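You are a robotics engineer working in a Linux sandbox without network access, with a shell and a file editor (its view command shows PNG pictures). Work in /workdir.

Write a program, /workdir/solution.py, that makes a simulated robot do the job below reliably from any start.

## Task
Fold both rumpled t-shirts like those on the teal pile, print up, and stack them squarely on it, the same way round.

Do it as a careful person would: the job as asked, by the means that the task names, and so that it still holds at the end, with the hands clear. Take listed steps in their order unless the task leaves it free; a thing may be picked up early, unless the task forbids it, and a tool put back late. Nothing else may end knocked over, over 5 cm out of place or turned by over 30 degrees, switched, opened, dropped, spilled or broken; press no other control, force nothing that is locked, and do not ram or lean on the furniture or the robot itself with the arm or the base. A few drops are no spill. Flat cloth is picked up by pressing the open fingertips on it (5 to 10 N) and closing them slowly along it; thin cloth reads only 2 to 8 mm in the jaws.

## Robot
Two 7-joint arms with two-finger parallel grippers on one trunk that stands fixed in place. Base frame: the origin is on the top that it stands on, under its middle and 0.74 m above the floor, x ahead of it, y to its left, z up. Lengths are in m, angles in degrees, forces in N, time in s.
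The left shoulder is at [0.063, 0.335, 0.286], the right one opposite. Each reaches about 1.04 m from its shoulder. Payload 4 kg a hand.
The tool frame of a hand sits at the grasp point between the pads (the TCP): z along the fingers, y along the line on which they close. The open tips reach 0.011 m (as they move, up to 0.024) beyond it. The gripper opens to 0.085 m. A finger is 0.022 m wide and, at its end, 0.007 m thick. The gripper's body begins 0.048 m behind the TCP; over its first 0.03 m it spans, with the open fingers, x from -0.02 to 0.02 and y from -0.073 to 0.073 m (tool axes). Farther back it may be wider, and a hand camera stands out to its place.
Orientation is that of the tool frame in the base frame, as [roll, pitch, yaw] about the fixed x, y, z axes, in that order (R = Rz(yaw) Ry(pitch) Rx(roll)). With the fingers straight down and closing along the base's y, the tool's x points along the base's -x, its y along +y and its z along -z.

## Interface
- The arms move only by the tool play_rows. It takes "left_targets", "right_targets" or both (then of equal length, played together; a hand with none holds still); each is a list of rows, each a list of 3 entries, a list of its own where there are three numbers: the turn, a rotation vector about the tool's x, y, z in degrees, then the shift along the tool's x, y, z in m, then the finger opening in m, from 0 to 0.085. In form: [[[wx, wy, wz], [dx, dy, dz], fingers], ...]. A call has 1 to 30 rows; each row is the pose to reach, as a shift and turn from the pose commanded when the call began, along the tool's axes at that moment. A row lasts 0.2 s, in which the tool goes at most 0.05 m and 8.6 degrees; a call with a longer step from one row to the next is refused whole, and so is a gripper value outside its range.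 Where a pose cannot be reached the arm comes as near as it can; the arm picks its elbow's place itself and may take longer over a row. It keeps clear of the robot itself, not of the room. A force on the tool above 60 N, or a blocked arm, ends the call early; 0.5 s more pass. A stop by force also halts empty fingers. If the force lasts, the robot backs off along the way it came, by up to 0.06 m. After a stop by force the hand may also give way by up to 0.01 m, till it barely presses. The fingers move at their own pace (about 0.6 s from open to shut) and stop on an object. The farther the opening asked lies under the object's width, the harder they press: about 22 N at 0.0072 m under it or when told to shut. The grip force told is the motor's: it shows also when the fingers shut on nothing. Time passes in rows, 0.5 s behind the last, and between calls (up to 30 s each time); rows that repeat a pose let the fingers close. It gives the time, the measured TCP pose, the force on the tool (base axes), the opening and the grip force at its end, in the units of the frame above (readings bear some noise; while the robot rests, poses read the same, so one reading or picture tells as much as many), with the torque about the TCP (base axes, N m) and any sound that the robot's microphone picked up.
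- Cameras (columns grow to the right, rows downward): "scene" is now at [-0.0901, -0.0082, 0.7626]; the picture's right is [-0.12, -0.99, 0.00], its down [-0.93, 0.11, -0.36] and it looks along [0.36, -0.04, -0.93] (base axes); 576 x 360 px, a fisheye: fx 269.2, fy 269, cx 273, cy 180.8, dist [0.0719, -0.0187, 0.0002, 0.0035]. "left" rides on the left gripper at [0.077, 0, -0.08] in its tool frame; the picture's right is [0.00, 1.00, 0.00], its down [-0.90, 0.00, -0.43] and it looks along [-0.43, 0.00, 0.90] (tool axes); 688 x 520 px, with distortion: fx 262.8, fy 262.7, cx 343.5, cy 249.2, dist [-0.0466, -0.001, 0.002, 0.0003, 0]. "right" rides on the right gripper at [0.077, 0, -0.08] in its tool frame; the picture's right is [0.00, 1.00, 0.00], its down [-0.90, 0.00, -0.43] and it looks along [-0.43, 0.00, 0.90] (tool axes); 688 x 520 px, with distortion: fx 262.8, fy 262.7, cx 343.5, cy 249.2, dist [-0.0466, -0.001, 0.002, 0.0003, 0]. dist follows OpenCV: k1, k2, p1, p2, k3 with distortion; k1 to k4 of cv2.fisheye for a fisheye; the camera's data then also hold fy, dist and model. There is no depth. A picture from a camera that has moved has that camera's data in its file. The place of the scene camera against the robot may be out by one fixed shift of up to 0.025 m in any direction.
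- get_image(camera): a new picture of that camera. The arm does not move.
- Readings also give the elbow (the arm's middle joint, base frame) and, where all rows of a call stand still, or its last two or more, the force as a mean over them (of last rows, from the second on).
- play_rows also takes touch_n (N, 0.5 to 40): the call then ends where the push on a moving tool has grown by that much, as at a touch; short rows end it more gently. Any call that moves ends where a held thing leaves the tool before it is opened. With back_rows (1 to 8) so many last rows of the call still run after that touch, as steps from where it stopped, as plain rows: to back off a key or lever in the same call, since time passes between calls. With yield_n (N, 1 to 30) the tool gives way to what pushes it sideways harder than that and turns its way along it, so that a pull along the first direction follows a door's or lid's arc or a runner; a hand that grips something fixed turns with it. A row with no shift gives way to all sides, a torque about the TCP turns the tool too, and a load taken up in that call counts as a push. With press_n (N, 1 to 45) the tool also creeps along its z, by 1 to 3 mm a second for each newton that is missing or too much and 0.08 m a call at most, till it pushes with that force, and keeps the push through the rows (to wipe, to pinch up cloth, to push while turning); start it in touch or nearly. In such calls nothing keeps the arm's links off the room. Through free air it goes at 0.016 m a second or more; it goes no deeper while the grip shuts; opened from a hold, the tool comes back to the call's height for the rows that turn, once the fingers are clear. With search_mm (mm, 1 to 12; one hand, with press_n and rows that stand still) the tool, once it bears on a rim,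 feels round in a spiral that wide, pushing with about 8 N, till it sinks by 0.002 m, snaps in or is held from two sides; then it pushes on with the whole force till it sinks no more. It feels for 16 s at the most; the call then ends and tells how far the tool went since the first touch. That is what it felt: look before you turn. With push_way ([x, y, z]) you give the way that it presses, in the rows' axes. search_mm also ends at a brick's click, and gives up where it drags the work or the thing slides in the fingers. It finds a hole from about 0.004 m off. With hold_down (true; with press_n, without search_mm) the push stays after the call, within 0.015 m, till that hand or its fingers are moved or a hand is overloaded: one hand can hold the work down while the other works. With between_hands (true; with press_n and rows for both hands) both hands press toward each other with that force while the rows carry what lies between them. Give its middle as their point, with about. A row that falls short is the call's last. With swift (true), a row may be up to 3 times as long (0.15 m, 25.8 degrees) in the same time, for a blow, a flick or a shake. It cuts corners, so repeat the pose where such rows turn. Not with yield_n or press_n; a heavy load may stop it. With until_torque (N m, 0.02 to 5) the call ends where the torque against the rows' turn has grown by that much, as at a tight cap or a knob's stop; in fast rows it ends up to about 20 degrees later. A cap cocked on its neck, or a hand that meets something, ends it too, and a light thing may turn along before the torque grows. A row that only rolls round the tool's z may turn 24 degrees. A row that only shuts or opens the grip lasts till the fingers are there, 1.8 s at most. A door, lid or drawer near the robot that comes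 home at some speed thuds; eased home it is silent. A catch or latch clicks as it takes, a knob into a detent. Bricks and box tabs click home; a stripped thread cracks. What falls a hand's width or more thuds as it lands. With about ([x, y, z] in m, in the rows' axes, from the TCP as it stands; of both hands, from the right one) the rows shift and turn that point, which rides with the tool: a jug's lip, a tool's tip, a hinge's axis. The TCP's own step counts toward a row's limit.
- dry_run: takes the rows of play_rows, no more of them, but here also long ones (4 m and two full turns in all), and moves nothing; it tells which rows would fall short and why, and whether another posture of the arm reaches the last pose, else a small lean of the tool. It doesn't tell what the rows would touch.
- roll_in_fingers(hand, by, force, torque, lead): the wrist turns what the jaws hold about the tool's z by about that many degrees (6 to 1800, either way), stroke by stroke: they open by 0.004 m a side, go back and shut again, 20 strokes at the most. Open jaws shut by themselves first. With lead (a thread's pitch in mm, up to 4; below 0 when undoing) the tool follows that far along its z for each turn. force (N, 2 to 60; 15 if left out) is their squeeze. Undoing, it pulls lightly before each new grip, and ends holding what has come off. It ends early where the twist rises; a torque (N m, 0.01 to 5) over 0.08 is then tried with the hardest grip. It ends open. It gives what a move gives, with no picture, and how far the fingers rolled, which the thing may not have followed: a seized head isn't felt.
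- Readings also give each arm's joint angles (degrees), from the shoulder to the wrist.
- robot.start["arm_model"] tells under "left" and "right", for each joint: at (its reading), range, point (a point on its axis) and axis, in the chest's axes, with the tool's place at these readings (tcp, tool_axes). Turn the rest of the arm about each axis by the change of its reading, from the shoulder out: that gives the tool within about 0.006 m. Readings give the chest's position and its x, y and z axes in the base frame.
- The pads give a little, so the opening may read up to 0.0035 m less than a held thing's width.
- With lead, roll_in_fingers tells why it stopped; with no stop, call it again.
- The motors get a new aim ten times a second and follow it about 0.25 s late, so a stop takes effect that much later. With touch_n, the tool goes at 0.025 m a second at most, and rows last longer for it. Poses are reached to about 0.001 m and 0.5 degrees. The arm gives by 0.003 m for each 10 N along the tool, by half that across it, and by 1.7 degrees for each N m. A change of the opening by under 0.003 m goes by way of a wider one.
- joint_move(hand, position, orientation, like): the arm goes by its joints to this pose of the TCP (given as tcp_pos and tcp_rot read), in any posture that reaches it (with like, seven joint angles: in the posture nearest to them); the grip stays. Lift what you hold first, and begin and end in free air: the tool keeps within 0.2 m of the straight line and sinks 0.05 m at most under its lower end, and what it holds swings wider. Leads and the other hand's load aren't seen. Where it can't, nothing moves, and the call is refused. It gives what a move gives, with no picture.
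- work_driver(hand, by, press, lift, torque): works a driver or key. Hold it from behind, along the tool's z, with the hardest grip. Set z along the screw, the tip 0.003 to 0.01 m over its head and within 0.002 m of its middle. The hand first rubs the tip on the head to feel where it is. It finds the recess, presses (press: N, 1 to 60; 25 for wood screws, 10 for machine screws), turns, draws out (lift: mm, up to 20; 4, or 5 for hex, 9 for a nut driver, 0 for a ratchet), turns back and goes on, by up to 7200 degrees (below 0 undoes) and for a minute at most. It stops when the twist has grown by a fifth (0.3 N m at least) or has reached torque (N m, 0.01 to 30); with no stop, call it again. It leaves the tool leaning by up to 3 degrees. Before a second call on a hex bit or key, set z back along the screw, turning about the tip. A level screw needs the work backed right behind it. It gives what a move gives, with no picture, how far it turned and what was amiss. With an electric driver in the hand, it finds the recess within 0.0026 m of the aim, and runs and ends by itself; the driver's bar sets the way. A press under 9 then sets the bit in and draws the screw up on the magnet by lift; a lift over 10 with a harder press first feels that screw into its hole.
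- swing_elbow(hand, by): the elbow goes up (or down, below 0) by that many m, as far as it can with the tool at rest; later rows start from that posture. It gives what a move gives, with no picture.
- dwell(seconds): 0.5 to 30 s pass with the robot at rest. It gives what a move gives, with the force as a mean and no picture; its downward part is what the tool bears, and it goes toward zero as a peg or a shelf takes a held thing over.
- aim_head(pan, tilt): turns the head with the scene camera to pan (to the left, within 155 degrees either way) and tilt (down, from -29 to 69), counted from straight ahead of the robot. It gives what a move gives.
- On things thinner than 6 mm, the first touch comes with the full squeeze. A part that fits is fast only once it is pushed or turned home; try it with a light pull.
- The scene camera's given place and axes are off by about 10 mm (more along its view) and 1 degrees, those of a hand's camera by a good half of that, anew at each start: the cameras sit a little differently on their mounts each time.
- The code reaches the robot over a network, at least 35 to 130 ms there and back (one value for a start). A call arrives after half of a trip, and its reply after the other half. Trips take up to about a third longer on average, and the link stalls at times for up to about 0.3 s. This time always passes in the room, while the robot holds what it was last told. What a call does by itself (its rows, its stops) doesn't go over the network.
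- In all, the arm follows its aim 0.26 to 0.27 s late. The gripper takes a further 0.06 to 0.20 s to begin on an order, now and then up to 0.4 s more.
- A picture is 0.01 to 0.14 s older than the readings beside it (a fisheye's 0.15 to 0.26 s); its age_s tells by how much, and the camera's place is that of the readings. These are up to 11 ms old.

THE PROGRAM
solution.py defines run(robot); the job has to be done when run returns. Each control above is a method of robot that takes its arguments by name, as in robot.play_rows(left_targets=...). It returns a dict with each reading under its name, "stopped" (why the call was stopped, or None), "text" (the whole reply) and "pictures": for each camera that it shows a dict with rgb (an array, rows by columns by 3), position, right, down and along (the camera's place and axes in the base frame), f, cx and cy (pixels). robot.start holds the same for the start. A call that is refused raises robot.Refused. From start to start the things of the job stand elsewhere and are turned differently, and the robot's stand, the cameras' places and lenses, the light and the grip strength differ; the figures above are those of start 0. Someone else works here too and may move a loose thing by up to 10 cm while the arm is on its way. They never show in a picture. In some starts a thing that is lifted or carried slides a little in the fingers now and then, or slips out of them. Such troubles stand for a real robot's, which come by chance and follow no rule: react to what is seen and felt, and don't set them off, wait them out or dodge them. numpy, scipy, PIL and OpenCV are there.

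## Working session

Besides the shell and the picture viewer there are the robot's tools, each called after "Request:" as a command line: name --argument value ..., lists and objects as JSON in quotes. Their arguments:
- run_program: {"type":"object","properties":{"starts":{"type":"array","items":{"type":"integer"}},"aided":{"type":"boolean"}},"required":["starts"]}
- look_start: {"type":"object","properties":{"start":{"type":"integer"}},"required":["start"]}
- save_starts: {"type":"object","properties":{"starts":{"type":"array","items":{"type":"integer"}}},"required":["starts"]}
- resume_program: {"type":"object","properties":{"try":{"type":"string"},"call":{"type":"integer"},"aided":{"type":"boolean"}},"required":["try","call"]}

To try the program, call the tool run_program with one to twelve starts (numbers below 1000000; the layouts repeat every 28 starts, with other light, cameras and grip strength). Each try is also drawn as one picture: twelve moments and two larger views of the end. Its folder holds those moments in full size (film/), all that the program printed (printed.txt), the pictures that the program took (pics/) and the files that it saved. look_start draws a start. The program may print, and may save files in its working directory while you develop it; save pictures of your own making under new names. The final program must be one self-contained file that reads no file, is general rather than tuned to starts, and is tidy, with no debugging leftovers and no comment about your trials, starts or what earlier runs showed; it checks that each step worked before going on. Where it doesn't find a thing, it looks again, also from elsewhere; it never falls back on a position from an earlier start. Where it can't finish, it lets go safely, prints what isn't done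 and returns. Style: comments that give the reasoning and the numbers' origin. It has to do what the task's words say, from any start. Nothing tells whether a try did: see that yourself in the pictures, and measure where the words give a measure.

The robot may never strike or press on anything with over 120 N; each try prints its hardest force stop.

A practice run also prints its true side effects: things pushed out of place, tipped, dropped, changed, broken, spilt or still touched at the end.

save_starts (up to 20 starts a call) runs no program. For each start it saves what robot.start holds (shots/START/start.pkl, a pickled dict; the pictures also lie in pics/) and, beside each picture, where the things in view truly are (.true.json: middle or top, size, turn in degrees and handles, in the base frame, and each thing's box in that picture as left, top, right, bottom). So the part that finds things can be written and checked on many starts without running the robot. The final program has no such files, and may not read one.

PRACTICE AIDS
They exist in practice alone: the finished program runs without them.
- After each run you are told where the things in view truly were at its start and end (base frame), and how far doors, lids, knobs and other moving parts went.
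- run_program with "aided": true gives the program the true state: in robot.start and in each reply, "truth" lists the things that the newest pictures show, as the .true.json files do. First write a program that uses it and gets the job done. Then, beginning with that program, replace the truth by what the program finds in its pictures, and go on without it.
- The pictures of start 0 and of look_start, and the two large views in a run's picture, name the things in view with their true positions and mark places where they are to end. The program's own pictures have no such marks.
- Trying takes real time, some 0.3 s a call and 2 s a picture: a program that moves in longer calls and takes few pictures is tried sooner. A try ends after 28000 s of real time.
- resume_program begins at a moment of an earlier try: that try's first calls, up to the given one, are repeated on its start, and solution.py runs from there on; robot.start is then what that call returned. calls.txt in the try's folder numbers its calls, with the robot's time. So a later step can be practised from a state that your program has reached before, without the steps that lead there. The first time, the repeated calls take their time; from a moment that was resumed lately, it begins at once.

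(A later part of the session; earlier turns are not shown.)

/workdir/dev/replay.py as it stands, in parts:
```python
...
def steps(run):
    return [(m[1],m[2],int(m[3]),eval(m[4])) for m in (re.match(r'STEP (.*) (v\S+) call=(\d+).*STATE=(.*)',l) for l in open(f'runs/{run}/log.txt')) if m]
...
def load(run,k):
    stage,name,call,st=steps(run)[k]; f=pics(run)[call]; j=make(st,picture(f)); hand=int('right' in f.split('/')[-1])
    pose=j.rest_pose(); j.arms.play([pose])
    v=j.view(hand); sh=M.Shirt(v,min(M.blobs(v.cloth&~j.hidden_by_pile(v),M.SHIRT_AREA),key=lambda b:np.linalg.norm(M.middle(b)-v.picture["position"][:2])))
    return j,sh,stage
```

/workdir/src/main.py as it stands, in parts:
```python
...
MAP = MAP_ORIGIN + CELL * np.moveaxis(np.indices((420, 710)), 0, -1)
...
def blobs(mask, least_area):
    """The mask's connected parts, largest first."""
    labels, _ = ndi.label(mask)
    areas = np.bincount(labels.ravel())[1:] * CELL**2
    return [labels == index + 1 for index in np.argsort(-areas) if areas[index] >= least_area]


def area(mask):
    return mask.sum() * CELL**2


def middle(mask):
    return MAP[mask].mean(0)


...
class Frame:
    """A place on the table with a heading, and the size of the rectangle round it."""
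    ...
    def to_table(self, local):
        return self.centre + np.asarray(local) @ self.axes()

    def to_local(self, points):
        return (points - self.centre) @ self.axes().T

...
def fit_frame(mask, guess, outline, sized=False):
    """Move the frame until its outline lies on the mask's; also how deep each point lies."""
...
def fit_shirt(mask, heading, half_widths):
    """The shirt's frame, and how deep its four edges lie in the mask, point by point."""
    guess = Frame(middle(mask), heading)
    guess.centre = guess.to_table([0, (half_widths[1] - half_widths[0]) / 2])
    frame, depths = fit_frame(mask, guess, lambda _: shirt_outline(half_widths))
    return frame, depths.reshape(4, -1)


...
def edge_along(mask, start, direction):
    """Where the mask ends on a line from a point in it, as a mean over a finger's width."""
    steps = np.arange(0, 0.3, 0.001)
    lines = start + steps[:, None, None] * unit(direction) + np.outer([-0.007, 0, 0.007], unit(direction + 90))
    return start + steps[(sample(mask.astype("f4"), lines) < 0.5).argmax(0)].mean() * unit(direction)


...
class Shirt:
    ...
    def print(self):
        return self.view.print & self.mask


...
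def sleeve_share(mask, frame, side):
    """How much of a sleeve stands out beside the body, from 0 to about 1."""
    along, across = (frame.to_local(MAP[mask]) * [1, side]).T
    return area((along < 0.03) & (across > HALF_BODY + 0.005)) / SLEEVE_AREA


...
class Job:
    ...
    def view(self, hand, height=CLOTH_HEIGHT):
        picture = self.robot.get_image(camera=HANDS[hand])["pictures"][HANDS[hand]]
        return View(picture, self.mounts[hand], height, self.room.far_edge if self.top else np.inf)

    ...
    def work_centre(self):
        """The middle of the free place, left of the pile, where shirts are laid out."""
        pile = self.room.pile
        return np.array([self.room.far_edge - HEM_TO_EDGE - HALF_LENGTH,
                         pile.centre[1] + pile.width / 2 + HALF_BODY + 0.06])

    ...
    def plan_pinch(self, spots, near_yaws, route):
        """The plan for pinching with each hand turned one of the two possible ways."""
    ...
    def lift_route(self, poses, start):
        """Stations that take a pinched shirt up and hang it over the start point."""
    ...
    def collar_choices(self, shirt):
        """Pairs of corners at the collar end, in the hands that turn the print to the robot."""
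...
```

View /tmp/a.png

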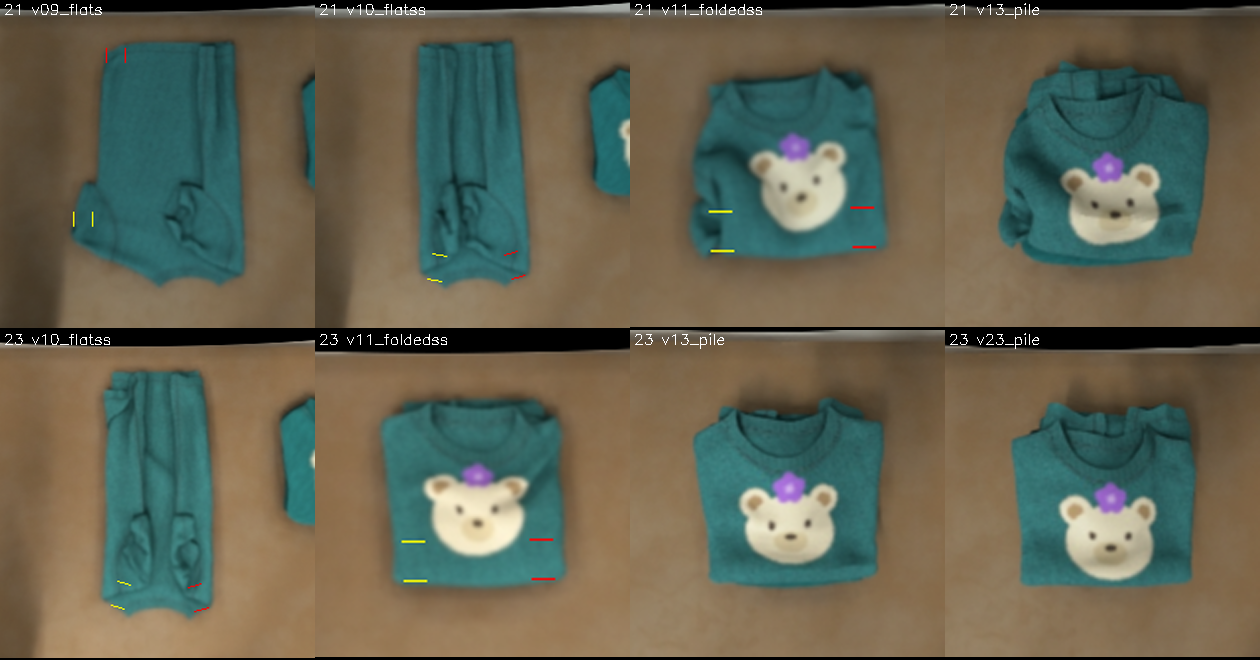

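```bash
cd /workdir; cat > dev/bank.py <<'EOF'
# cache masks of all steps of the given runs
import sys,glob,pickle,os,numpy as np
sys.path[:0]=['dev','src']
import replay, main as M
def get(run):
    f=f'/tmp/bank_{run}.pkl'
    if not os.path.exists(f):
        out=[]
        for k,(stage,name,call,st) in enumerate(replay.steps(run)):
            try: j,sh,_=replay.load(run,k)
            except Exception as e: print(run,name,e); continue
            out.append((stage,name,np.packbits(sh.mask),np.packbits(sh.print),st))
        pickle.dump(out,open(f,'wb'))
    un=lambda b:np.unpackbits(b)[:420*710].reshape(420,710).astype(bool)
    return [(a,b,un(c),un(d),e) for a,b,c,d,e in pickle.load(open(f,'rb'))]
def runs(pat='runs/0[12][47]_start*'): return [d[5:] for d in sorted(glob.glob(pat)) if not d.startswith('runs/014')]
if __name__=='__main__':
    for r in runs()[int(sys.argv[1])::2]: get(r)
EOF
(python3 dev/bank.py 0 &) ; python3 dev/bank.py 1; sleep 20; cat > /tmp/c.py <<'EOF'
import sys; sys.path[:0]=['dev','src']
import bank, main as M, numpy as np
for r in bank.runs():
    B=bank.get(r)
    for k,(stage,name,m,p,st) in enumerate(B):
        if stage in('flat',) or stage.startswith('drawn'):
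            f,d=M.fit_shirt(m,0,[M.HALF_BODY]*2); g,e=M.fit_shirt(m,180,[M.HALF_BODY]*2)
            w=[[abs(f.to_local(M.edge_along(m,f.to_table([a,0]),f.heading+90*s))[1]) for a in (0.175,0.13,0.01)] for s in (1,-1)]
            nxt=B[k+1][0] if k+1<len(B) else ''
            print(r.replace('start',''),name[:-4].ljust(11),'abs',np.round(1000*abs(d).mean(1)).astype(int),'rev',np.round(1000*abs(e).mean(1)).astype(int),'w',np.round(1000*np.array(w)).astype(int).tolist(),'sl',np.round([M.sleeve_share(m,f,s) for s in (1,-1)],2),np.round([M.sleeve_share(m,g,s) for s in (1,-1)],2),'h %.0f'%f.heading,'*' if nxt=='flats' else '')
EOF
python3 /tmp/c.py
```

```text
017_10 v04_flat    abs [ 2  1 21  9] rev [10  6 11 11] w [[133, 139, 140], [123, 125, 105]] sl [0.61 0.  ] [0.01 0.  ] h 2 
017_10 v05_drawn1  abs [5 1 1 6] rev [ 7 20 14 10] w [[121, 138, 141], [138, 139, 141]] sl [0.57 1.22] [0.02 0.  ] h 2 
017_10 v06_drawn2  abs [2 2 3 5] rev [ 7 22 16  8] w [[137, 139, 144], [130, 137, 144]] sl [0.75 0.9 ] [0.01 0.05] h 2 *
017_10 v14_flat    abs [1 2 2 9] rev [ 4  5 29 11] w [[133, 140, 142], [129, 141, 143]] sl [0.81 0.41] [0.52 0.2 ] h -0 
017_10 v15_drawn1  abs [ 2  5  2 11] rev [ 9 30  5 10] w [[128, 139, 149], [134, 141, 144]] sl [0.81 0.74] [0.37 0.18] h 2 
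017_10 v16_drawn2  abs [ 1  2  4 10] rev [ 5  8 33 11] w [[137, 140, 145], [130, 140, 146]] sl [0.81 0.75] [0.42 0.33] h -1 *
017_14 v04_flat    abs [2 2 7 6] rev [ 8  3 14 10] w [[129, 137, 141], [120, 132, 140]] sl [0.41 0.  ] [0. 0.] h 1 
017_14 v05_drawn1  abs [1 2 5 8] rev [ 7 20 12 11] w [[131, 139, 140], [126, 139, 139]] sl [0.35 0.9 ] [0. 0.] h 0 
017_14 v06_drawn2  abs [1 1 7 6] rev [ 7 11 25  8] w [[137, 138, 141], [121, 130, 147]] sl [0.95 0.89] [0.06 0.19] h -3 *
017_14 v14_flat    abs [60  4 30 52] rev [28 22 13 39] w [[0, 0, 135], [0, 0, 167]] sl [0.   0.16] [0. 0.] h 11 
017_14 v16_flat    abs [ 4  2 32 15] rev [19 11 10  7] w [[107, 137, 139], [104, 105, 112]] sl [0.36 0.  ] [0. 0.] h -1 
017_14 v17_drawn1  abs [15  2 18  7] rev [ 9 20 12 15] w [[44, 139, 137], [91, 108, 136]] sl [0.34 1.14] [0. 0.] h -1 
017_14 v19_drawn2  abs [ 5  2  6 11] rev [ 7  3 26 10] w [[136, 137, 140], [101, 132, 140]] sl [1.14 0.36] [0.26 0.43] h -0 
017_14 v20_drawn3  abs [ 3  3  2 10] rev [ 6  9 26 10] w [[132, 135, 141], [122, 138, 141]] sl [1.13 0.6 ] [0.35 0.38] h -0 
017_14 v21_drawn4  abs [2 1 6 6] rev [ 5  6 25  8] w [[138, 140, 140], [124, 131, 142]] sl [1.13 0.6 ] [0.21 0.32] h -1 *
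017_19 v04_flat    abs [2 2 4 4] rev [ 8  8 14  9] w [[128, 138, 142], [125, 133, 143]] sl [0.43 0.13] [0. 0.] h 1 
017_19 v05_drawn1  abs [2 4 3 5] rev [ 8 19 13 10] w [[125, 134, 143], [127, 135, 143]] sl [0.47 0.8 ] [0. 0.] h 2 
017_19 v06_drawn2  abs [2 3 3 6] rev [ 6 31  6  9] w [[138, 141, 145], [134, 140, 146]] sl [0.63 0.84] [0.32 0.39] h -1 
017_19 v07_drawn3  abs [1 3 2 5] rev [ 6 29  8  9] w [[134, 139, 145], [135, 139, 144]] sl [0.66 1.07] [0.28 0.31] h 2 
017_19 v08_drawn4  abs [2 2 5 5] rev [ 6 11 28  8] w [[136, 139, 145], [128, 135, 147]] sl [1.12 0.97] [0.15 0.3 ] h 0 *
017_19 v16_flat    abs [1 2 2 8] rev [ 7  5 13 10] w [[135, 141, 142], [135, 141, 143]] sl [0.13 0.28] [0.28 0.  ] h -1 
017_19 v17_drawn1  abs [ 1  4  2 11] rev [ 9 21  2 11] w [[126, 138, 146], [139, 140, 144]] sl [0.15 0.86] [0.01 0.02] h 2 
017_19 v18_drawn2  abs [1 2 6 9] rev [10 22  3  9] w [[137, 141, 142], [133, 141, 149]] sl [0.08 1.01] [0.03 0.3 ] h -1 
017_19 v19_drawn3  abs [ 1  4  3 11] rev [11 22  3  8] w [[131, 138, 147], [139, 140, 145]] sl [0.15 0.99] [0.07 0.27] h 3 
017_19 v20_drawn4  abs [1 2 6 9] rev [10 22  2  9] w [[138, 139, 143], [135, 140, 151]] sl [0.04 1.02] [0.02 0.15] h -2 *
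017_4 v04_flat    abs [1 3 1 6] rev [ 7  8 19  8] w [[134, 136, 141], [131, 139, 140]] sl [0.41 0.47] [0.16 0.04] h -0 
017_4 v05_drawn1  abs [2 3 2 6] rev [ 7 26  4  9] w [[137, 142, 143], [137, 142, 142]] sl [0.43 0.96] [0.21 0.33] h 3 
017_4 v06_drawn2  abs [1 3 3 4] rev [ 7 13 26  7] w [[139, 140, 145], [136, 142, 146]] sl [0.67 1.03] [0.23 0.17] h 1 
017_4 v07_drawn3  abs [2 3 2 3] rev [ 5 33  6  9] w [[137, 141, 145], [139, 141, 145]] sl [0.64 1.19] [0.36 0.29] h 1 
017_4 v08_drawn4  abs [2 3 3 4] rev [ 7 10 28  8] w [[138, 141, 146], [138, 139, 147]] sl [1.21 0.92] [0.26 0.36] h 2 *
017_4 v16_flat    abs [1 3 5 7] rev [ 9 24  8  7] w [[137, 142, 144], [137, 144, 148]] sl [0.57 0.47] [0.08 0.38] h -1 
017_4 v17_drawn1  abs [2 4 8 8] rev [ 9 29  7  8] w [[133, 140, 146], [137, 145, 152]] sl [0.57 1.23] [0.33 0.34] h 1 
017_4 v18_drawn2  abs [2 2 6 7] rev [ 9 27 10  7] w [[135, 139, 145], [133, 141, 150]] sl [0.75 1.01] [0.16 0.25] h 0 *
017_7 v04_flat    abs [2 2 2 3] rev [ 8 21 15  9] w [[132, 139, 145], [133, 138, 142]] sl [0.55 1.03] [0.01 0.03] h -0 
017_7 v05_drawn1  abs [1 2 1 3] rev [ 6 28  4  8] w [[126, 138, 144], [133, 139, 141]] sl [0.51 1.18] [0.28 0.19] h 2 
017_7 v06_drawn2  abs [1 4 4 4] rev [ 7 16 24  8] w [[130, 138, 147], [129, 134, 145]] sl [0.73 1.  ] [0.   0.08] h 1 *
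017_7 v14_flat    abs [3 7 2 7] rev [ 9 18  5  7] w [[101, 127, 143], [128, 138, 141]] sl [0.35 0.29] [0.01 0.  ] h -1 
017_7 v15_drawn1  abs [6 6 2 8] rev [10 23  6  9] w [[91, 135, 147], [138, 141, 144]] sl [0.44 0.72] [0.1  0.16] h 1 
017_7 v16_drawn2  abs [ 3  9  3 11] rev [ 9 27  6  8] w [[114, 138, 155], [129, 138, 143]] sl [0.81 0.65] [0.2  0.12] h -0 
017_7 v17_drawn3  abs [5 5 3 8] rev [ 9 25  7  8] w [[103, 133, 147], [132, 139, 145]] sl [0.6  1.01] [0.18 0.04] h 0 
017_7 v18_drawn4  abs [4 5 3 9] rev [ 9 26  7  7] w [[107, 134, 149], [129, 136, 144]] sl [0.78 0.75] [0.12 0.05] h 0 *
024_21 v04_flat    abs [2 4 2 3] rev [ 6  8 26  8] w [[137, 142, 147], [134, 142, 144]] sl [0.65 0.51] [0.3  0.11] h 1 
024_21 v05_drawn1  abs [1 3 2 4] rev [ 6 31  4  9] w [[131, 142, 144], [139, 142, 145]] sl [0.47 1.12] [0.32 0.29] h 2 
024_21 v06_drawn2  abs [1 2 5 4] rev [ 6 12 26  7] w [[132, 140, 145], [121, 136, 147]] sl [0.56 0.97] [0.1 0.1] h -2 
024_21 v07_drawn3  abs [1 3 3 4] rev [ 7 28  7  8] w [[126, 141, 145], [132, 140, 145]] sl [0.49 1.15] [0.22 0.2 ] h 1 
024_21 v08_drawn4  abs [2 3 6 6] rev [ 7 16 24  9] w [[130, 140, 145], [130, 136, 148]] sl [0.64 0.94] [0.   0.12] h 1 *
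024_21 v16_flat    abs [4 3 1 9] rev [ 9 11 18 12] w [[125, 135, 142], [134, 140, 141]] sl [0.67 0.27] [0. 0.] h -1 
024_21 v17_drawn1  abs [ 3  5  2 10] rev [ 9 27  4 11] w [[124, 134, 148], [134, 141, 143]] sl [0.73 0.88] [0.3  0.14] h 1 
024_21 v18_drawn2  abs [5 4 3 7] rev [ 5 14 28 13] w [[131, 137, 146], [131, 138, 146]] sl [0.93 1.  ] [0.52 0.25] h -4 *
024_23 v04_flat    abs [1 4 7 3] rev [ 7  6 25  7] w [[128, 133, 143], [116, 127, 142]] sl [0.7  0.52] [0.01 0.15] h -1 
024_23 v05_drawn1  abs [2 4 6 5] rev [ 7 21 16 10] w [[127, 134, 145], [118, 130, 145]] sl [0.69 0.58] [0.02 0.  ] h 4 
024_23 v06_drawn2  abs [2 5 7 5] rev [ 7  4 29  7] w [[127, 133, 145], [110, 126, 145]] sl [0.8  0.57] [0.   0.29] h -0 
024_23 v07_drawn3  abs [2 3 6 4] rev [ 7 16 24  8] w [[127, 137, 145], [122, 131, 144]] sl [0.69 0.72] [0.   0.04] h 0 
024_23 v08_drawn4  abs [1 2 7 4] rev [ 7  7 27  7] w [[133, 138, 145], [117, 128, 147]] sl [0.74 0.63] [0.   0.19] h -0 *
024_23 v16_flat    abs [1 2 7 6] rev [ 3  5 29  9] w [[134, 141, 142], [139, 148, 149]] sl [0.63 0.57] [0.56 0.25] h -1 
024_23 v17_drawn1  abs [1 2 8 7] rev [ 9 27 10  7] w [[129, 142, 143], [139, 147, 152]] sl [0.63 1.27] [0.22 0.39] h 3 
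024_23 v18_drawn2  abs [1 1 8 6] rev [ 3 10 30  9] w [[132, 140, 142], [132, 141, 153]] sl [0.75 1.13] [0.31 0.24] h -2 *
024_25 v04_flat    abs [2 2 9 7] rev [ 8 23  7  8] w [[135, 138, 141], [102, 122, 142]] sl [0.47 0.57] [0.06 0.26] h -0 
024_25 v05_drawn1  abs [ 2  2  5 10] rev [ 9 23 16  9] w [[135, 139, 142], [110, 131, 146]] sl [0.53 1.05] [0.01 0.  ] h 0 
024_25 v06_drawn2  abs [ 2  1  8 10] rev [ 7  9 27 10] w [[136, 139, 142], [107, 129, 150]] sl [0.89 1.01] [0.09 0.29] h 0 *
024_25 v16_flat    abs [70  2 34 42] rev [  9   9  15 122] w [[0, 0, 141], [0, 0, 184]] sl [0.  0.3] [0.67 0.46] h 16 
024_25 v18_flat    abs [6 6 2 6] rev [ 8 12 12 12] w [[103, 130, 141], [136, 140, 137]] sl [0.33 0.33] [0. 0.] h -1 
024_25 v19_drawn1  abs [ 3  5  1 10] rev [ 7 20  5 13] w [[111, 131, 143], [137, 138, 140]] sl [0.3  0.64] [0.02 0.  ] h 1 
024_25 v20_drawn2  abs [ 2  3  1 10] rev [ 7 21  8 13] w [[126, 137, 144], [134, 140, 142]] sl [0.39 0.66] [0.02 0.02] h 0 
024_25 v21_drawn3  abs [3 4 1 7] rev [ 8 19 10 11] w [[122, 136, 144], [141, 142, 141]] sl [0.28 1.1 ] [0. 0.] h -1 
024_25 v22_drawn4  abs [2 2 2 7] rev [ 8 24  5 10] w [[131, 138, 142], [134, 140, 144]] sl [0.34 0.97] [0.12 0.35] h -0 *
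024_27 v04_flat    abs [2 4 5 6] rev [ 7  8 21 10] w [[119, 132, 143], [119, 131, 142]] sl [0.56 0.37] [0.   0.01] h 1 
024_27 v05_drawn1  abs [2 4 4 7] rev [ 7  8 23 11] w [[119, 134, 144], [127, 134, 142]] sl [0.58 0.38] [0.   0.03] h 2 
024_27 v06_drawn2  abs [2 3 6 5] rev [ 8  3 28  8] w [[126, 136, 144], [127, 130, 144]] sl [0.71 0.41] [0.21 0.22] h -3 
024_27 v07_drawn3  abs [2 4 4 5] rev [ 8  3 28  7] w [[124, 133, 144], [131, 132, 144]] sl [0.69 0.41] [0.19 0.24] h 0 
024_27 v08_drawn4  abs [2 4 4 5] rev [ 8  2 27  7] w [[125, 134, 143], [130, 135, 143]] sl [0.81 0.29] [0.21 0.19] h -1 *
024_27 v16_flat    abs [1 3 4 7] rev [ 9 21  8  7] w [[133, 142, 145], [135, 145, 145]] sl [0.58 0.36] [0.03 0.3 ] h 1 
024_27 v17_drawn1  abs [1 3 5 9] rev [ 9 26  8  8] w [[140, 143, 145], [141, 144, 147]] sl [0.58 0.83] [0.17 0.38] h 3 
024_27 v18_drawn2  abs [1 4 6 8] rev [ 9 26 14  8] w [[138, 142, 147], [136, 146, 149]] sl [0.97 0.75] [0.13 0.41] h 0 *
024_33 v04_flat    abs [ 1  2 21  7] rev [ 6  8 10 12] w [[130, 137, 139], [124, 128, 105]] sl [0.53 0.  ] [0.   0.22] h 2 
024_33 v05_drawn1  abs [2 1 1 4] rev [ 7 23 11  9] w [[141, 140, 142], [138, 140, 140]] sl [0.5 1.2] [0.05 0.12] h 3 
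024_33 v06_drawn2  abs [2 3 4 4] rev [ 6 29  8  7] w [[141, 142, 144], [141, 142, 147]] sl [0.67 1.  ] [0.16 0.46] h -0 
024_33 v07_drawn3  abs [1 3 3 3] rev [ 6 31  4  8] w [[139, 144, 145], [142, 143, 144]] sl [0.57 1.19] [0.4  0.34] h 0 
024_33 v08_drawn4  abs [1 3 4 3] rev [ 5 30  9  8] w [[137, 142, 146], [136, 141, 148]] sl [0.74 0.97] [0.15 0.39] h 2 *
024_33 v17_flat    abs [13  3 53 15] rev [15  8 32  8] w [[93, 135, 138], [59, 73, 108]] sl [0.   0.03] [0. 0.] h -6 
024_33 v19_flat    abs [7 9 3 7] rev [2 1 3 3] w [[96, 139, 140], [126, 139, 149]] sl [0.07 0.49] [0.13 0.24] h -8 
024_33 v20_drawn1  abs [ 8 10  3  8] rev [2 0 2 8] w [[84, 132, 145], [134, 140, 151]] sl [0.08 0.56] [0.03 0.22] h 2 
024_33 v21_drawn2  abs [ 8 13  2  7] rev [1 4 6 4] w [[88, 146, 139], [116, 139, 146]] sl [0.09 0.08] [0.   0.45] h 5 
024_33 v22_drawn3  abs [ 8 10  2  9] rev [1 1 2 7] w [[83, 132, 135], [123, 139, 144]] sl [0.02 0.09] [0.  0.2] h 1 
024_33 v23_drawn4  abs [ 8 14  1  8] rev [1 3 3 3] w [[92, 150, 141], [117, 142, 143]] sl [0.08 0.05] [0.   0.44] h 0 *
024_33 v32_flat    abs [  6  55   1 156] rev [ 10  55   2 110] w [[80, 84, 87], [141, 139, 9]] sl [0. 0.] [0. 0.] h 5 
024_33 v33_flat    abs [  7  57   2 153] rev [  8  12  41 130] w [[80, 81, 85], [144, 140, 11]] sl [0. 0.] [0. 0.] h 3 
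024_33 v35_flat    abs [10  1 64 24] rev [26 37 12 16] w [[5, 140, 144], [63, 199, 219]] sl [0.   0.98] [2.03 0.05] h -9 
024_37 v04_flat    abs [1 4 4 3] rev [ 6 11 25  8] w [[136, 142, 147], [134, 141, 148]] sl [0.59 0.78] [0.29 0.09] h 1 
024_37 v05_drawn1  abs [1 5 4 2] rev [ 5 32  4  9] w [[140, 145, 147], [134, 144, 146]] sl [0.55 1.28] [0.36 0.48] h 2 
024_37 v06_drawn2  abs [2 4 4 3] rev [ 6 11 28  8] w [[138, 142, 147], [133, 141, 149]] sl [0.67 1.09] [0.18 0.14] h 1 
024_37 v07_drawn3  abs [0 6 4 2] rev [ 5 33  5  9] w [[133, 145, 149], [136, 144, 146]] sl [0.66 1.21] [0.4 0.3] h 0 
024_37 v08_drawn4  abs [1 3 5 3] rev [ 6 12 27  7] w [[133, 142, 147], [132, 139, 148]] sl [0.7 1. ] [0.21 0.11] h -1 *
024_37 v16_flat    abs [2 2 4 6] rev [ 5  3 26  8] w [[126, 141, 143], [130, 141, 146]] sl [0.57 0.34] [0.44 0.16] h -1 
024_37 v17_drawn1  abs [1 5 3 8] rev [ 9 27  6  8] w [[126, 139, 147], [132, 141, 146]] sl [0.67 0.89] [0.19 0.13] h 1 
024_37 v18_drawn2  abs [1 3 6 7] rev [ 9 25 14  9] w [[126, 137, 145], [125, 136, 150]] sl [0.63 0.91] [0.09 0.  ] h 0 
024_37 v19_drawn3  abs [1 4 4 9] rev [ 9 27  7  8] w [[128, 138, 147], [130, 139, 147]] sl [0.73 1.11] [0.24 0.12] h 0 
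024_37 v20_drawn4  abs [1 4 4 8] rev [ 9 25 18  9] w [[129, 138, 147], [134, 137, 148]] sl [1.11 0.89] [0.1 0. ] h 0 *
```

```bash
cd /workdir; cat > /tmp/d.py <<'EOF'
import sys; sys.path[:0]=['dev','src']
import replay, main as M, numpy as np, cv2
T=[]
for run in ('017_start14','024_start33','024_start25','017_start10'):
    S=replay.steps(run); k=[i for i,s in enumerate(S) if s[0]=='rumpled'][1]
    j,sh,st=replay.load(run,k)
    print(run,'print',M.area(sh.print),[round(M.area(b),5) for b in M.blobs(sh.print,0)],'purple',M.area(sh.view.purple&sh.mask))
    start=j.work_centre()+[0.16,0.01]
    for gi,g in enumerate(j.collar_choices(sh)):
        if gi>7: break
        res=[]
        import itertools
        for spots in g:
            for yaws in itertools.product((90,270),repeat=2):
                p=j.plan_pinch(spots,yaws,lambda poses,_:j.lift_route(poses,start))
                res.append(None if p is None else round(p.cost))
        print('  ',gi,[np.round(s.point,3).tolist() for s in g[0].values()],res)
    v=sh.view; c=M.middle(sh.mask); i0,j0=((c-M.MAP_ORIGIN)/M.CELL).astype(int)
    im=v.rgb.copy(); im2=im.copy(); im2[sh.mask&~v.teal]=(255,0,0); im2[sh.print]=(255,255,0)
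    T.append(np.vstack([cv2.resize(np.pad(a,((100,100),(100,100),(0,0)))[i0:i0+200,j0:j0+200][::-1,::-1,::-1],(320,320),interpolation=cv2.INTER_NEAREST) for a in (im,im2)]))
cv2.imwrite('/tmp/a.png',np.hstack(T))
EOF
python3 /tmp/d.py
```

```text
017_start14 print 0.000104 [np.float64(6e-05), np.float64(4e-05)] purple 0.0
   0 [[0.1, -0.468], [0.09, -0.728]] [None, None, None, None]
   1 [[0.1, -0.468], [0.09, -0.728]] [None, None, None, None, None, None, None, None, None, None, None, None]
   2 [[-0.002, -0.572], [0.09, -0.728]] [None, None, None, None]
   3 [[-0.002, -0.572], [0.09, -0.728]] [None, None, None, None, None, None, None, None, None, None, None, None]
   4 [[-0.004, -0.584], [0.09, -0.728]] [None, None, None, None]
   5 [[-0.004, -0.584], [0.09, -0.728]] [None, None, None, None, None, None, None, None, None, None, None, None]
   6 [[0.294, -0.654], [0.09, -0.728]] [None, None, None, None]
   7 [[0.294, -0.654], [0.09, -0.728]] [None, None, None, None, None, None, None, None, None, None, None, None]
024_start33 print 0.0 [] purple 0.0
   0 [[0.096, -0.422], [0.092, -0.678]] [None, None, None, None]
   1 [[0.096, -0.422], [0.092, -0.678]] [None, None, None, None, None, None, None, None, None, None, None, None]
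   2 [[0.0, -0.53], [0.092, -0.678]] [None, None, None, None]
   3 [[0.0, -0.53], [0.092, -0.678]] [None, None, None, None, None, None, None, None, None, None, None, None]
   4 [[-0.002, -0.54], [0.092, -0.678]] [None, None, None, None]
   5 [[-0.002, -0.54], [0.092, -0.678]] [None, None, None, None, None, None, None, None, None, None, None, None]
   6 [[0.288, -0.6], [0.092, -0.678]] [None, None, None, None]
   7 [[0.288, -0.6], [0.092, -0.678]] [None, None, None, None, None, None, None, None, None, None, None, None]
024_start25 print 0.000248 [np.float64(0.00025)] purple 0.0
   0 [[0.222, -0.442], [0.328, -0.664]] [None, None, None, None]
   1 [[0.222, -0.442], [0.328, -0.664]] [70, 61, None, None, 19, 10, None, None, None, None, None, None]
   2 [[0.118, -0.508], [0.328, -0.664]] [31, 25, 26, 19]
   3 [[0.118, -0.508], [0.328, -0.664]] [None, None, None, None, None, None, None, None, None, None, None, None]
   4 [[0.118, -0.508], [0.29, -0.49]] [None, None, None, None]
   5 [[0.118, -0.508], [0.29, -0.49]] [None, None, None, None, None, None, None, None, None, None, None, None]
   6 [[0.222, -0.442], [0.032, -0.622]] [None, None, None, None]
   7 [[0.222, -0.442], [0.032, -0.622]] [21, None, 16, None, None, None, None, None, 11, None, None, None]
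017_start10 print 0.00019999999999999998 [np.float64(0.0002)] purple 0.0
   0 [[0.266, -0.396], [0.358, -0.624]] [None, None, None, None]
   1 [[0.266, -0.396], [0.358, -0.624]] [15, 5, None, None, 17, 7, None, None, 24, 14, None, None]
   2 [[0.156, -0.456], [0.358, -0.624]] [24, 18, 18, 11]
   3 [[0.156, -0.456], [0.358, -0.624]] [None, None, None, None, None, None, None, None, None, None, None, None]
   4 [[0.156, -0.456], [0.332, -0.446]] [None, None, None, None]
   5 [[0.156, -0.456], [0.332, -0.446]] [None, None, None, None, None, None, None, None, None, None, None, None]
   6 [[0.266, -0.396], [0.066, -0.564]] [6, None, None, None]
   7 [[0.266, -0.396], [0.066, -0.564]] [18, None, 15, None, None, None, None, None, 10, None, 7, None]
```

View /tmp/a.png

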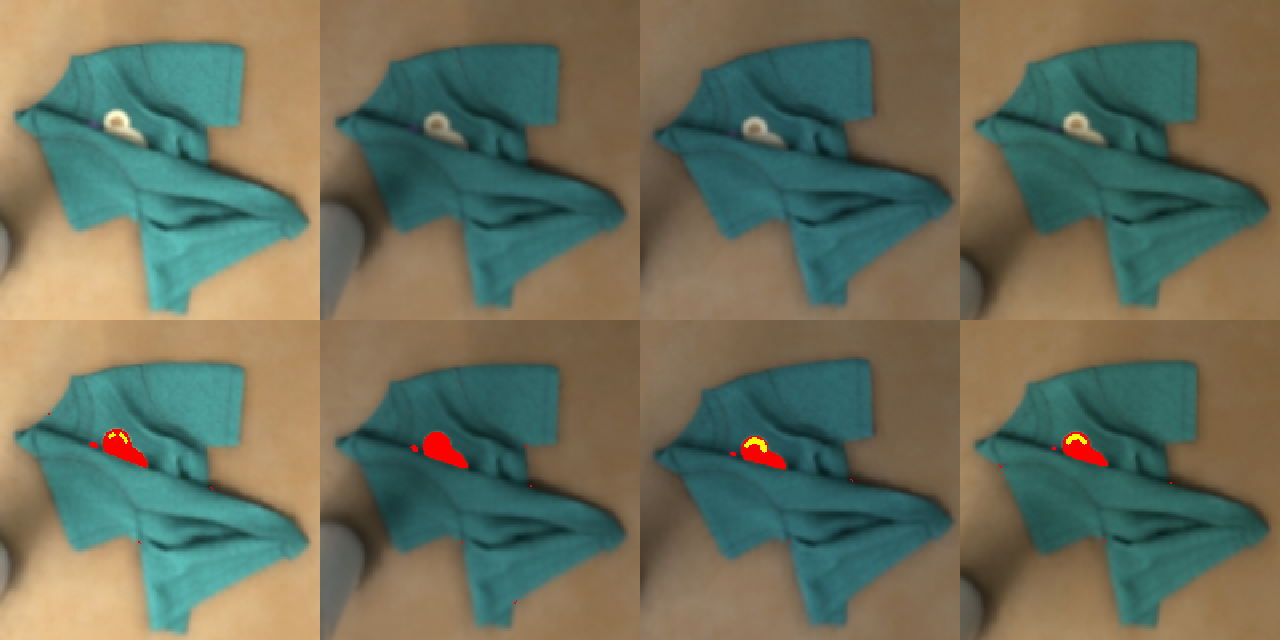

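```bash
cd /workdir; cat > /tmp/e.py <<'EOF'
import sys; sys.path[:0]=['dev','src']
import replay, bank, main as M, numpy as np
from scipy import ndimage as ndi
for r in bank.runs()[int(sys.argv[1])::2]:
    o=[]
    for k,(stage,name,call,st) in enumerate(replay.steps(r)):
        if stage in ('rumpled','open','flat') or stage.startswith('folded'):
            j,sh,_=replay.load(r,k); v=sh.view
            new=ndi.binary_opening(sh.mask&~v.teal&~v.table); b=M.blobs(new,0)
            o.append(f"{name[1:3]}{stage[:4]}:{1e4*M.area(sh.print):.0f}/{1e4*M.area(b[0]) if b else 0:.1f}")
            if stage.startswith('folded'):
                pile=j.room.pile
                f,d=M.fit_frame(sh.mask,M.Frame(M.middle(sh.mask),0,pile.length,pile.width),M.rectangle,sized=True)
                L=f.to_local(M.MAP[sh.mask]); e=np.diff(np.percentile(L,[0.5,99.5],axis=0),axis=0)[0]
                print('   PACKET',r,name,'fit %.3f %.3f'%(f.length,f.width),'ext',np.round(e,3),'abs %.1f max %.0f'%(1000*abs(d).mean(),1000*abs(d).max()),'print %.4f'%M.area(sh.print),'bear y %.3f x %.3f'%tuple(f.to_local(M.middle(sh.print))[::-1]) if sh.print.any() else '')
    print(r,*o)
EOF
(python3 /tmp/e.py 0 > /tmp/e0.txt &); python3 /tmp/e.py 1 > /tmp/e1.txt; sleep 25; cat /tmp/e0.txt /tmp/e1.txt | sort
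```

```text
   PACKET 017_start10 v09_foldedss.png fit 0.183 0.173 ext [0.182 0.174] abs 1.9 max 12 print 0.0031 bear y -0.006 x -0.033
   PACKET 017_start10 v19_foldedss.png fit 0.185 0.167 ext [0.183 0.166] abs 1.4 max 13 print 0.0070 bear y 0.005 x -0.022
   PACKET 017_start14 v09_foldedss.png fit 0.176 0.194 ext [0.174 0.192] abs 1.9 max 15 print 0.0044 bear y -0.010 x -0.020
   PACKET 017_start14 v24_foldedss.png fit 0.187 0.178 ext [0.187 0.176] abs 1.6 max 8 print 0.0064 bear y 0.002 x -0.018
   PACKET 017_start19 v11_foldedss.png fit 0.183 0.164 ext [0.182 0.164] abs 1.4 max 5 print 0.0067 bear y 0.001 x -0.016
   PACKET 017_start19 v23_foldedss.png fit 0.184 0.186 ext [0.184 0.189] abs 2.3 max 10 print 0.0066 bear y -0.011 x -0.016
   PACKET 017_start4 v11_foldedss.png fit 0.185 0.177 ext [0.183 0.175] abs 0.8 max 3 print 0.0065 bear y -0.003 x -0.024
   PACKET 017_start4 v21_foldedss.png fit 0.186 0.177 ext [0.184 0.175] abs 1.2 max 7 print 0.0068 bear y -0.003 x -0.024
   PACKET 017_start7 v09_foldedss.png fit 0.183 0.168 ext [0.183 0.168] abs 2.0 max 8 print 0.0062 bear y 0.004 x -0.017
   PACKET 017_start7 v21_foldedss.png fit 0.184 0.185 ext [0.185 0.193] abs 2.5 max 14 print 0.0058 bear y 0.007 x -0.018
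   PACKET 024_start21 v11_foldedss.png fit 0.181 0.188 ext [0.18 0.19] abs 2.6 max 20 print 0.0064 bear y -0.015 x -0.019
   PACKET 024_start21 v21_foldedss.png fit 0.182 0.180 ext [0.183 0.18 ] abs 1.8 max 7 print 0.0068 bear y 0.005 x -0.018
   PACKET 024_start23 v11_foldedss.png fit 0.187 0.175 ext [0.185 0.174] abs 1.4 max 5 print 0.0066 bear y -0.000 x -0.020
   PACKET 024_start23 v21_foldedss.png fit 0.188 0.174 ext [0.187 0.174] abs 1.6 max 7 print 0.0069 bear y -0.003 x -0.030
   PACKET 024_start25 v09_foldedss.png fit 0.182 0.200 ext [0.181 0.199] abs 2.4 max 18 print 0.0059 bear y 0.017 x -0.016
   PACKET 024_start25 v25_foldedss.png fit 0.181 0.182 ext [0.18  0.188] abs 1.7 max 11 print 0.0063 bear y -0.006 x -0.021
   PACKET 024_start27 v11_foldedss.png fit 0.190 0.179 ext [0.19  0.178] abs 2.0 max 5 print 0.0068 bear y 0.010 x -0.020
   PACKET 024_start27 v21_foldedss.png fit 0.183 0.179 ext [0.182 0.177] abs 1.4 max 5 print 0.0067 bear y -0.007 x -0.017
   PACKET 024_start33 v11_foldedss.png fit 0.188 0.172 ext [0.187 0.171] abs 1.5 max 7 print 0.0068 bear y 0.004 x -0.021
   PACKET 024_start33 v29_foldedss.png fit 0.183 0.221 ext [0.19  0.242] abs 5.5 max 24 print 0.0000 
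   PACKET 024_start37 v11_foldedss.png fit 0.189 0.171 ext [0.188 0.171] abs 1.5 max 7 print 0.0068 bear y 0.002 x -0.024
   PACKET 024_start37 v23_foldedss.png fit 0.184 0.183 ext [0.183 0.181] abs 1.3 max 6 print 0.0070 bear y -0.004 x -0.020
017_start10 02rump:15/20.0 03open:0/0.0 04flat:0/0.0 09fold:31/38.4 12rump:2/11.7 13open:0/0.0 14flat:0/0.0 19fold:70/77.3
017_start14 02rump:14/19.0 03open:0/0.0 04flat:0/0.0 09fold:44/49.5 12rump:1/12.3 13open:2/4.6 14flat:63/68.3 15open:2/4.4 16flat:0/0.0 24fold:64/69.5
017_start19 02rump:15/19.5 03open:0/0.5 04flat:0/0.0 11fold:67/74.3 14rump:1/12.3 15open:0/0.0 16flat:0/0.0 23fold:66/71.8
017_start4 02rump:16/20.1 03open:1/0.5 04flat:0/0.0 11fold:65/71.4 14rump:3/11.8 15open:0/0.0 16flat:0/0.0 21fold:68/74.5
017_start7 02rump:15/19.2 03open:1/1.1 04flat:0/0.0 09fold:62/68.7 12rump:2/11.2 13open:1/0.8 14flat:0/0.0 21fold:58/65.8
024_start21 02rump:16/20.4 03open:0/0.0 04flat:0/0.0 11fold:64/71.6 14rump:2/11.9 15open:3/2.6 16flat:0/0.0 21fold:68/74.1
024_start23 02rump:16/20.4 03open:0/0.0 04flat:0/0.0 11fold:66/73.2 14rump:2/10.9 15open:0/0.0 16flat:0/0.0 21fold:69/74.4
024_start25 02rump:15/19.0 03open:0/0.0 04flat:0/0.0 09fold:59/65.6 12rump:2/11.8 13rump:2/11.8 14open:0/0.0 15open:0/0.0 16flat:56/61.6 17open:0/0.0 18flat:0/0.0 25fold:63/67.6
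024_start27 02rump:15/19.0 03open:0/0.0 04flat:0/0.0 11fold:68/74.5 14rump:2/10.7 15open:0/0.0 16flat:0/0.0 21fold:67/74.1
024_start33 02rump:15/19.4 03open:0/0.0 04flat:0/0.0 11fold:68/75.9 14rump:0/12.5 15open:0/0.2 16open:0/0.0 17flat:0/0.0 18open:0/0.0 19flat:0/0.0 29fold:0/0.0 30open:23/24.9 31open:2/2.2 32flat:0/0.0 33flat:0/0.0 34open:0/0.0 35flat:0/0.0 36open:0/0.0
024_start37 02rump:14/18.8 03open:0/0.0 04flat:0/0.0 11fold:68/74.7 14rump:3/11.7 15open:0/0.2 16flat:0/0.0 23fold:70/75.6
```

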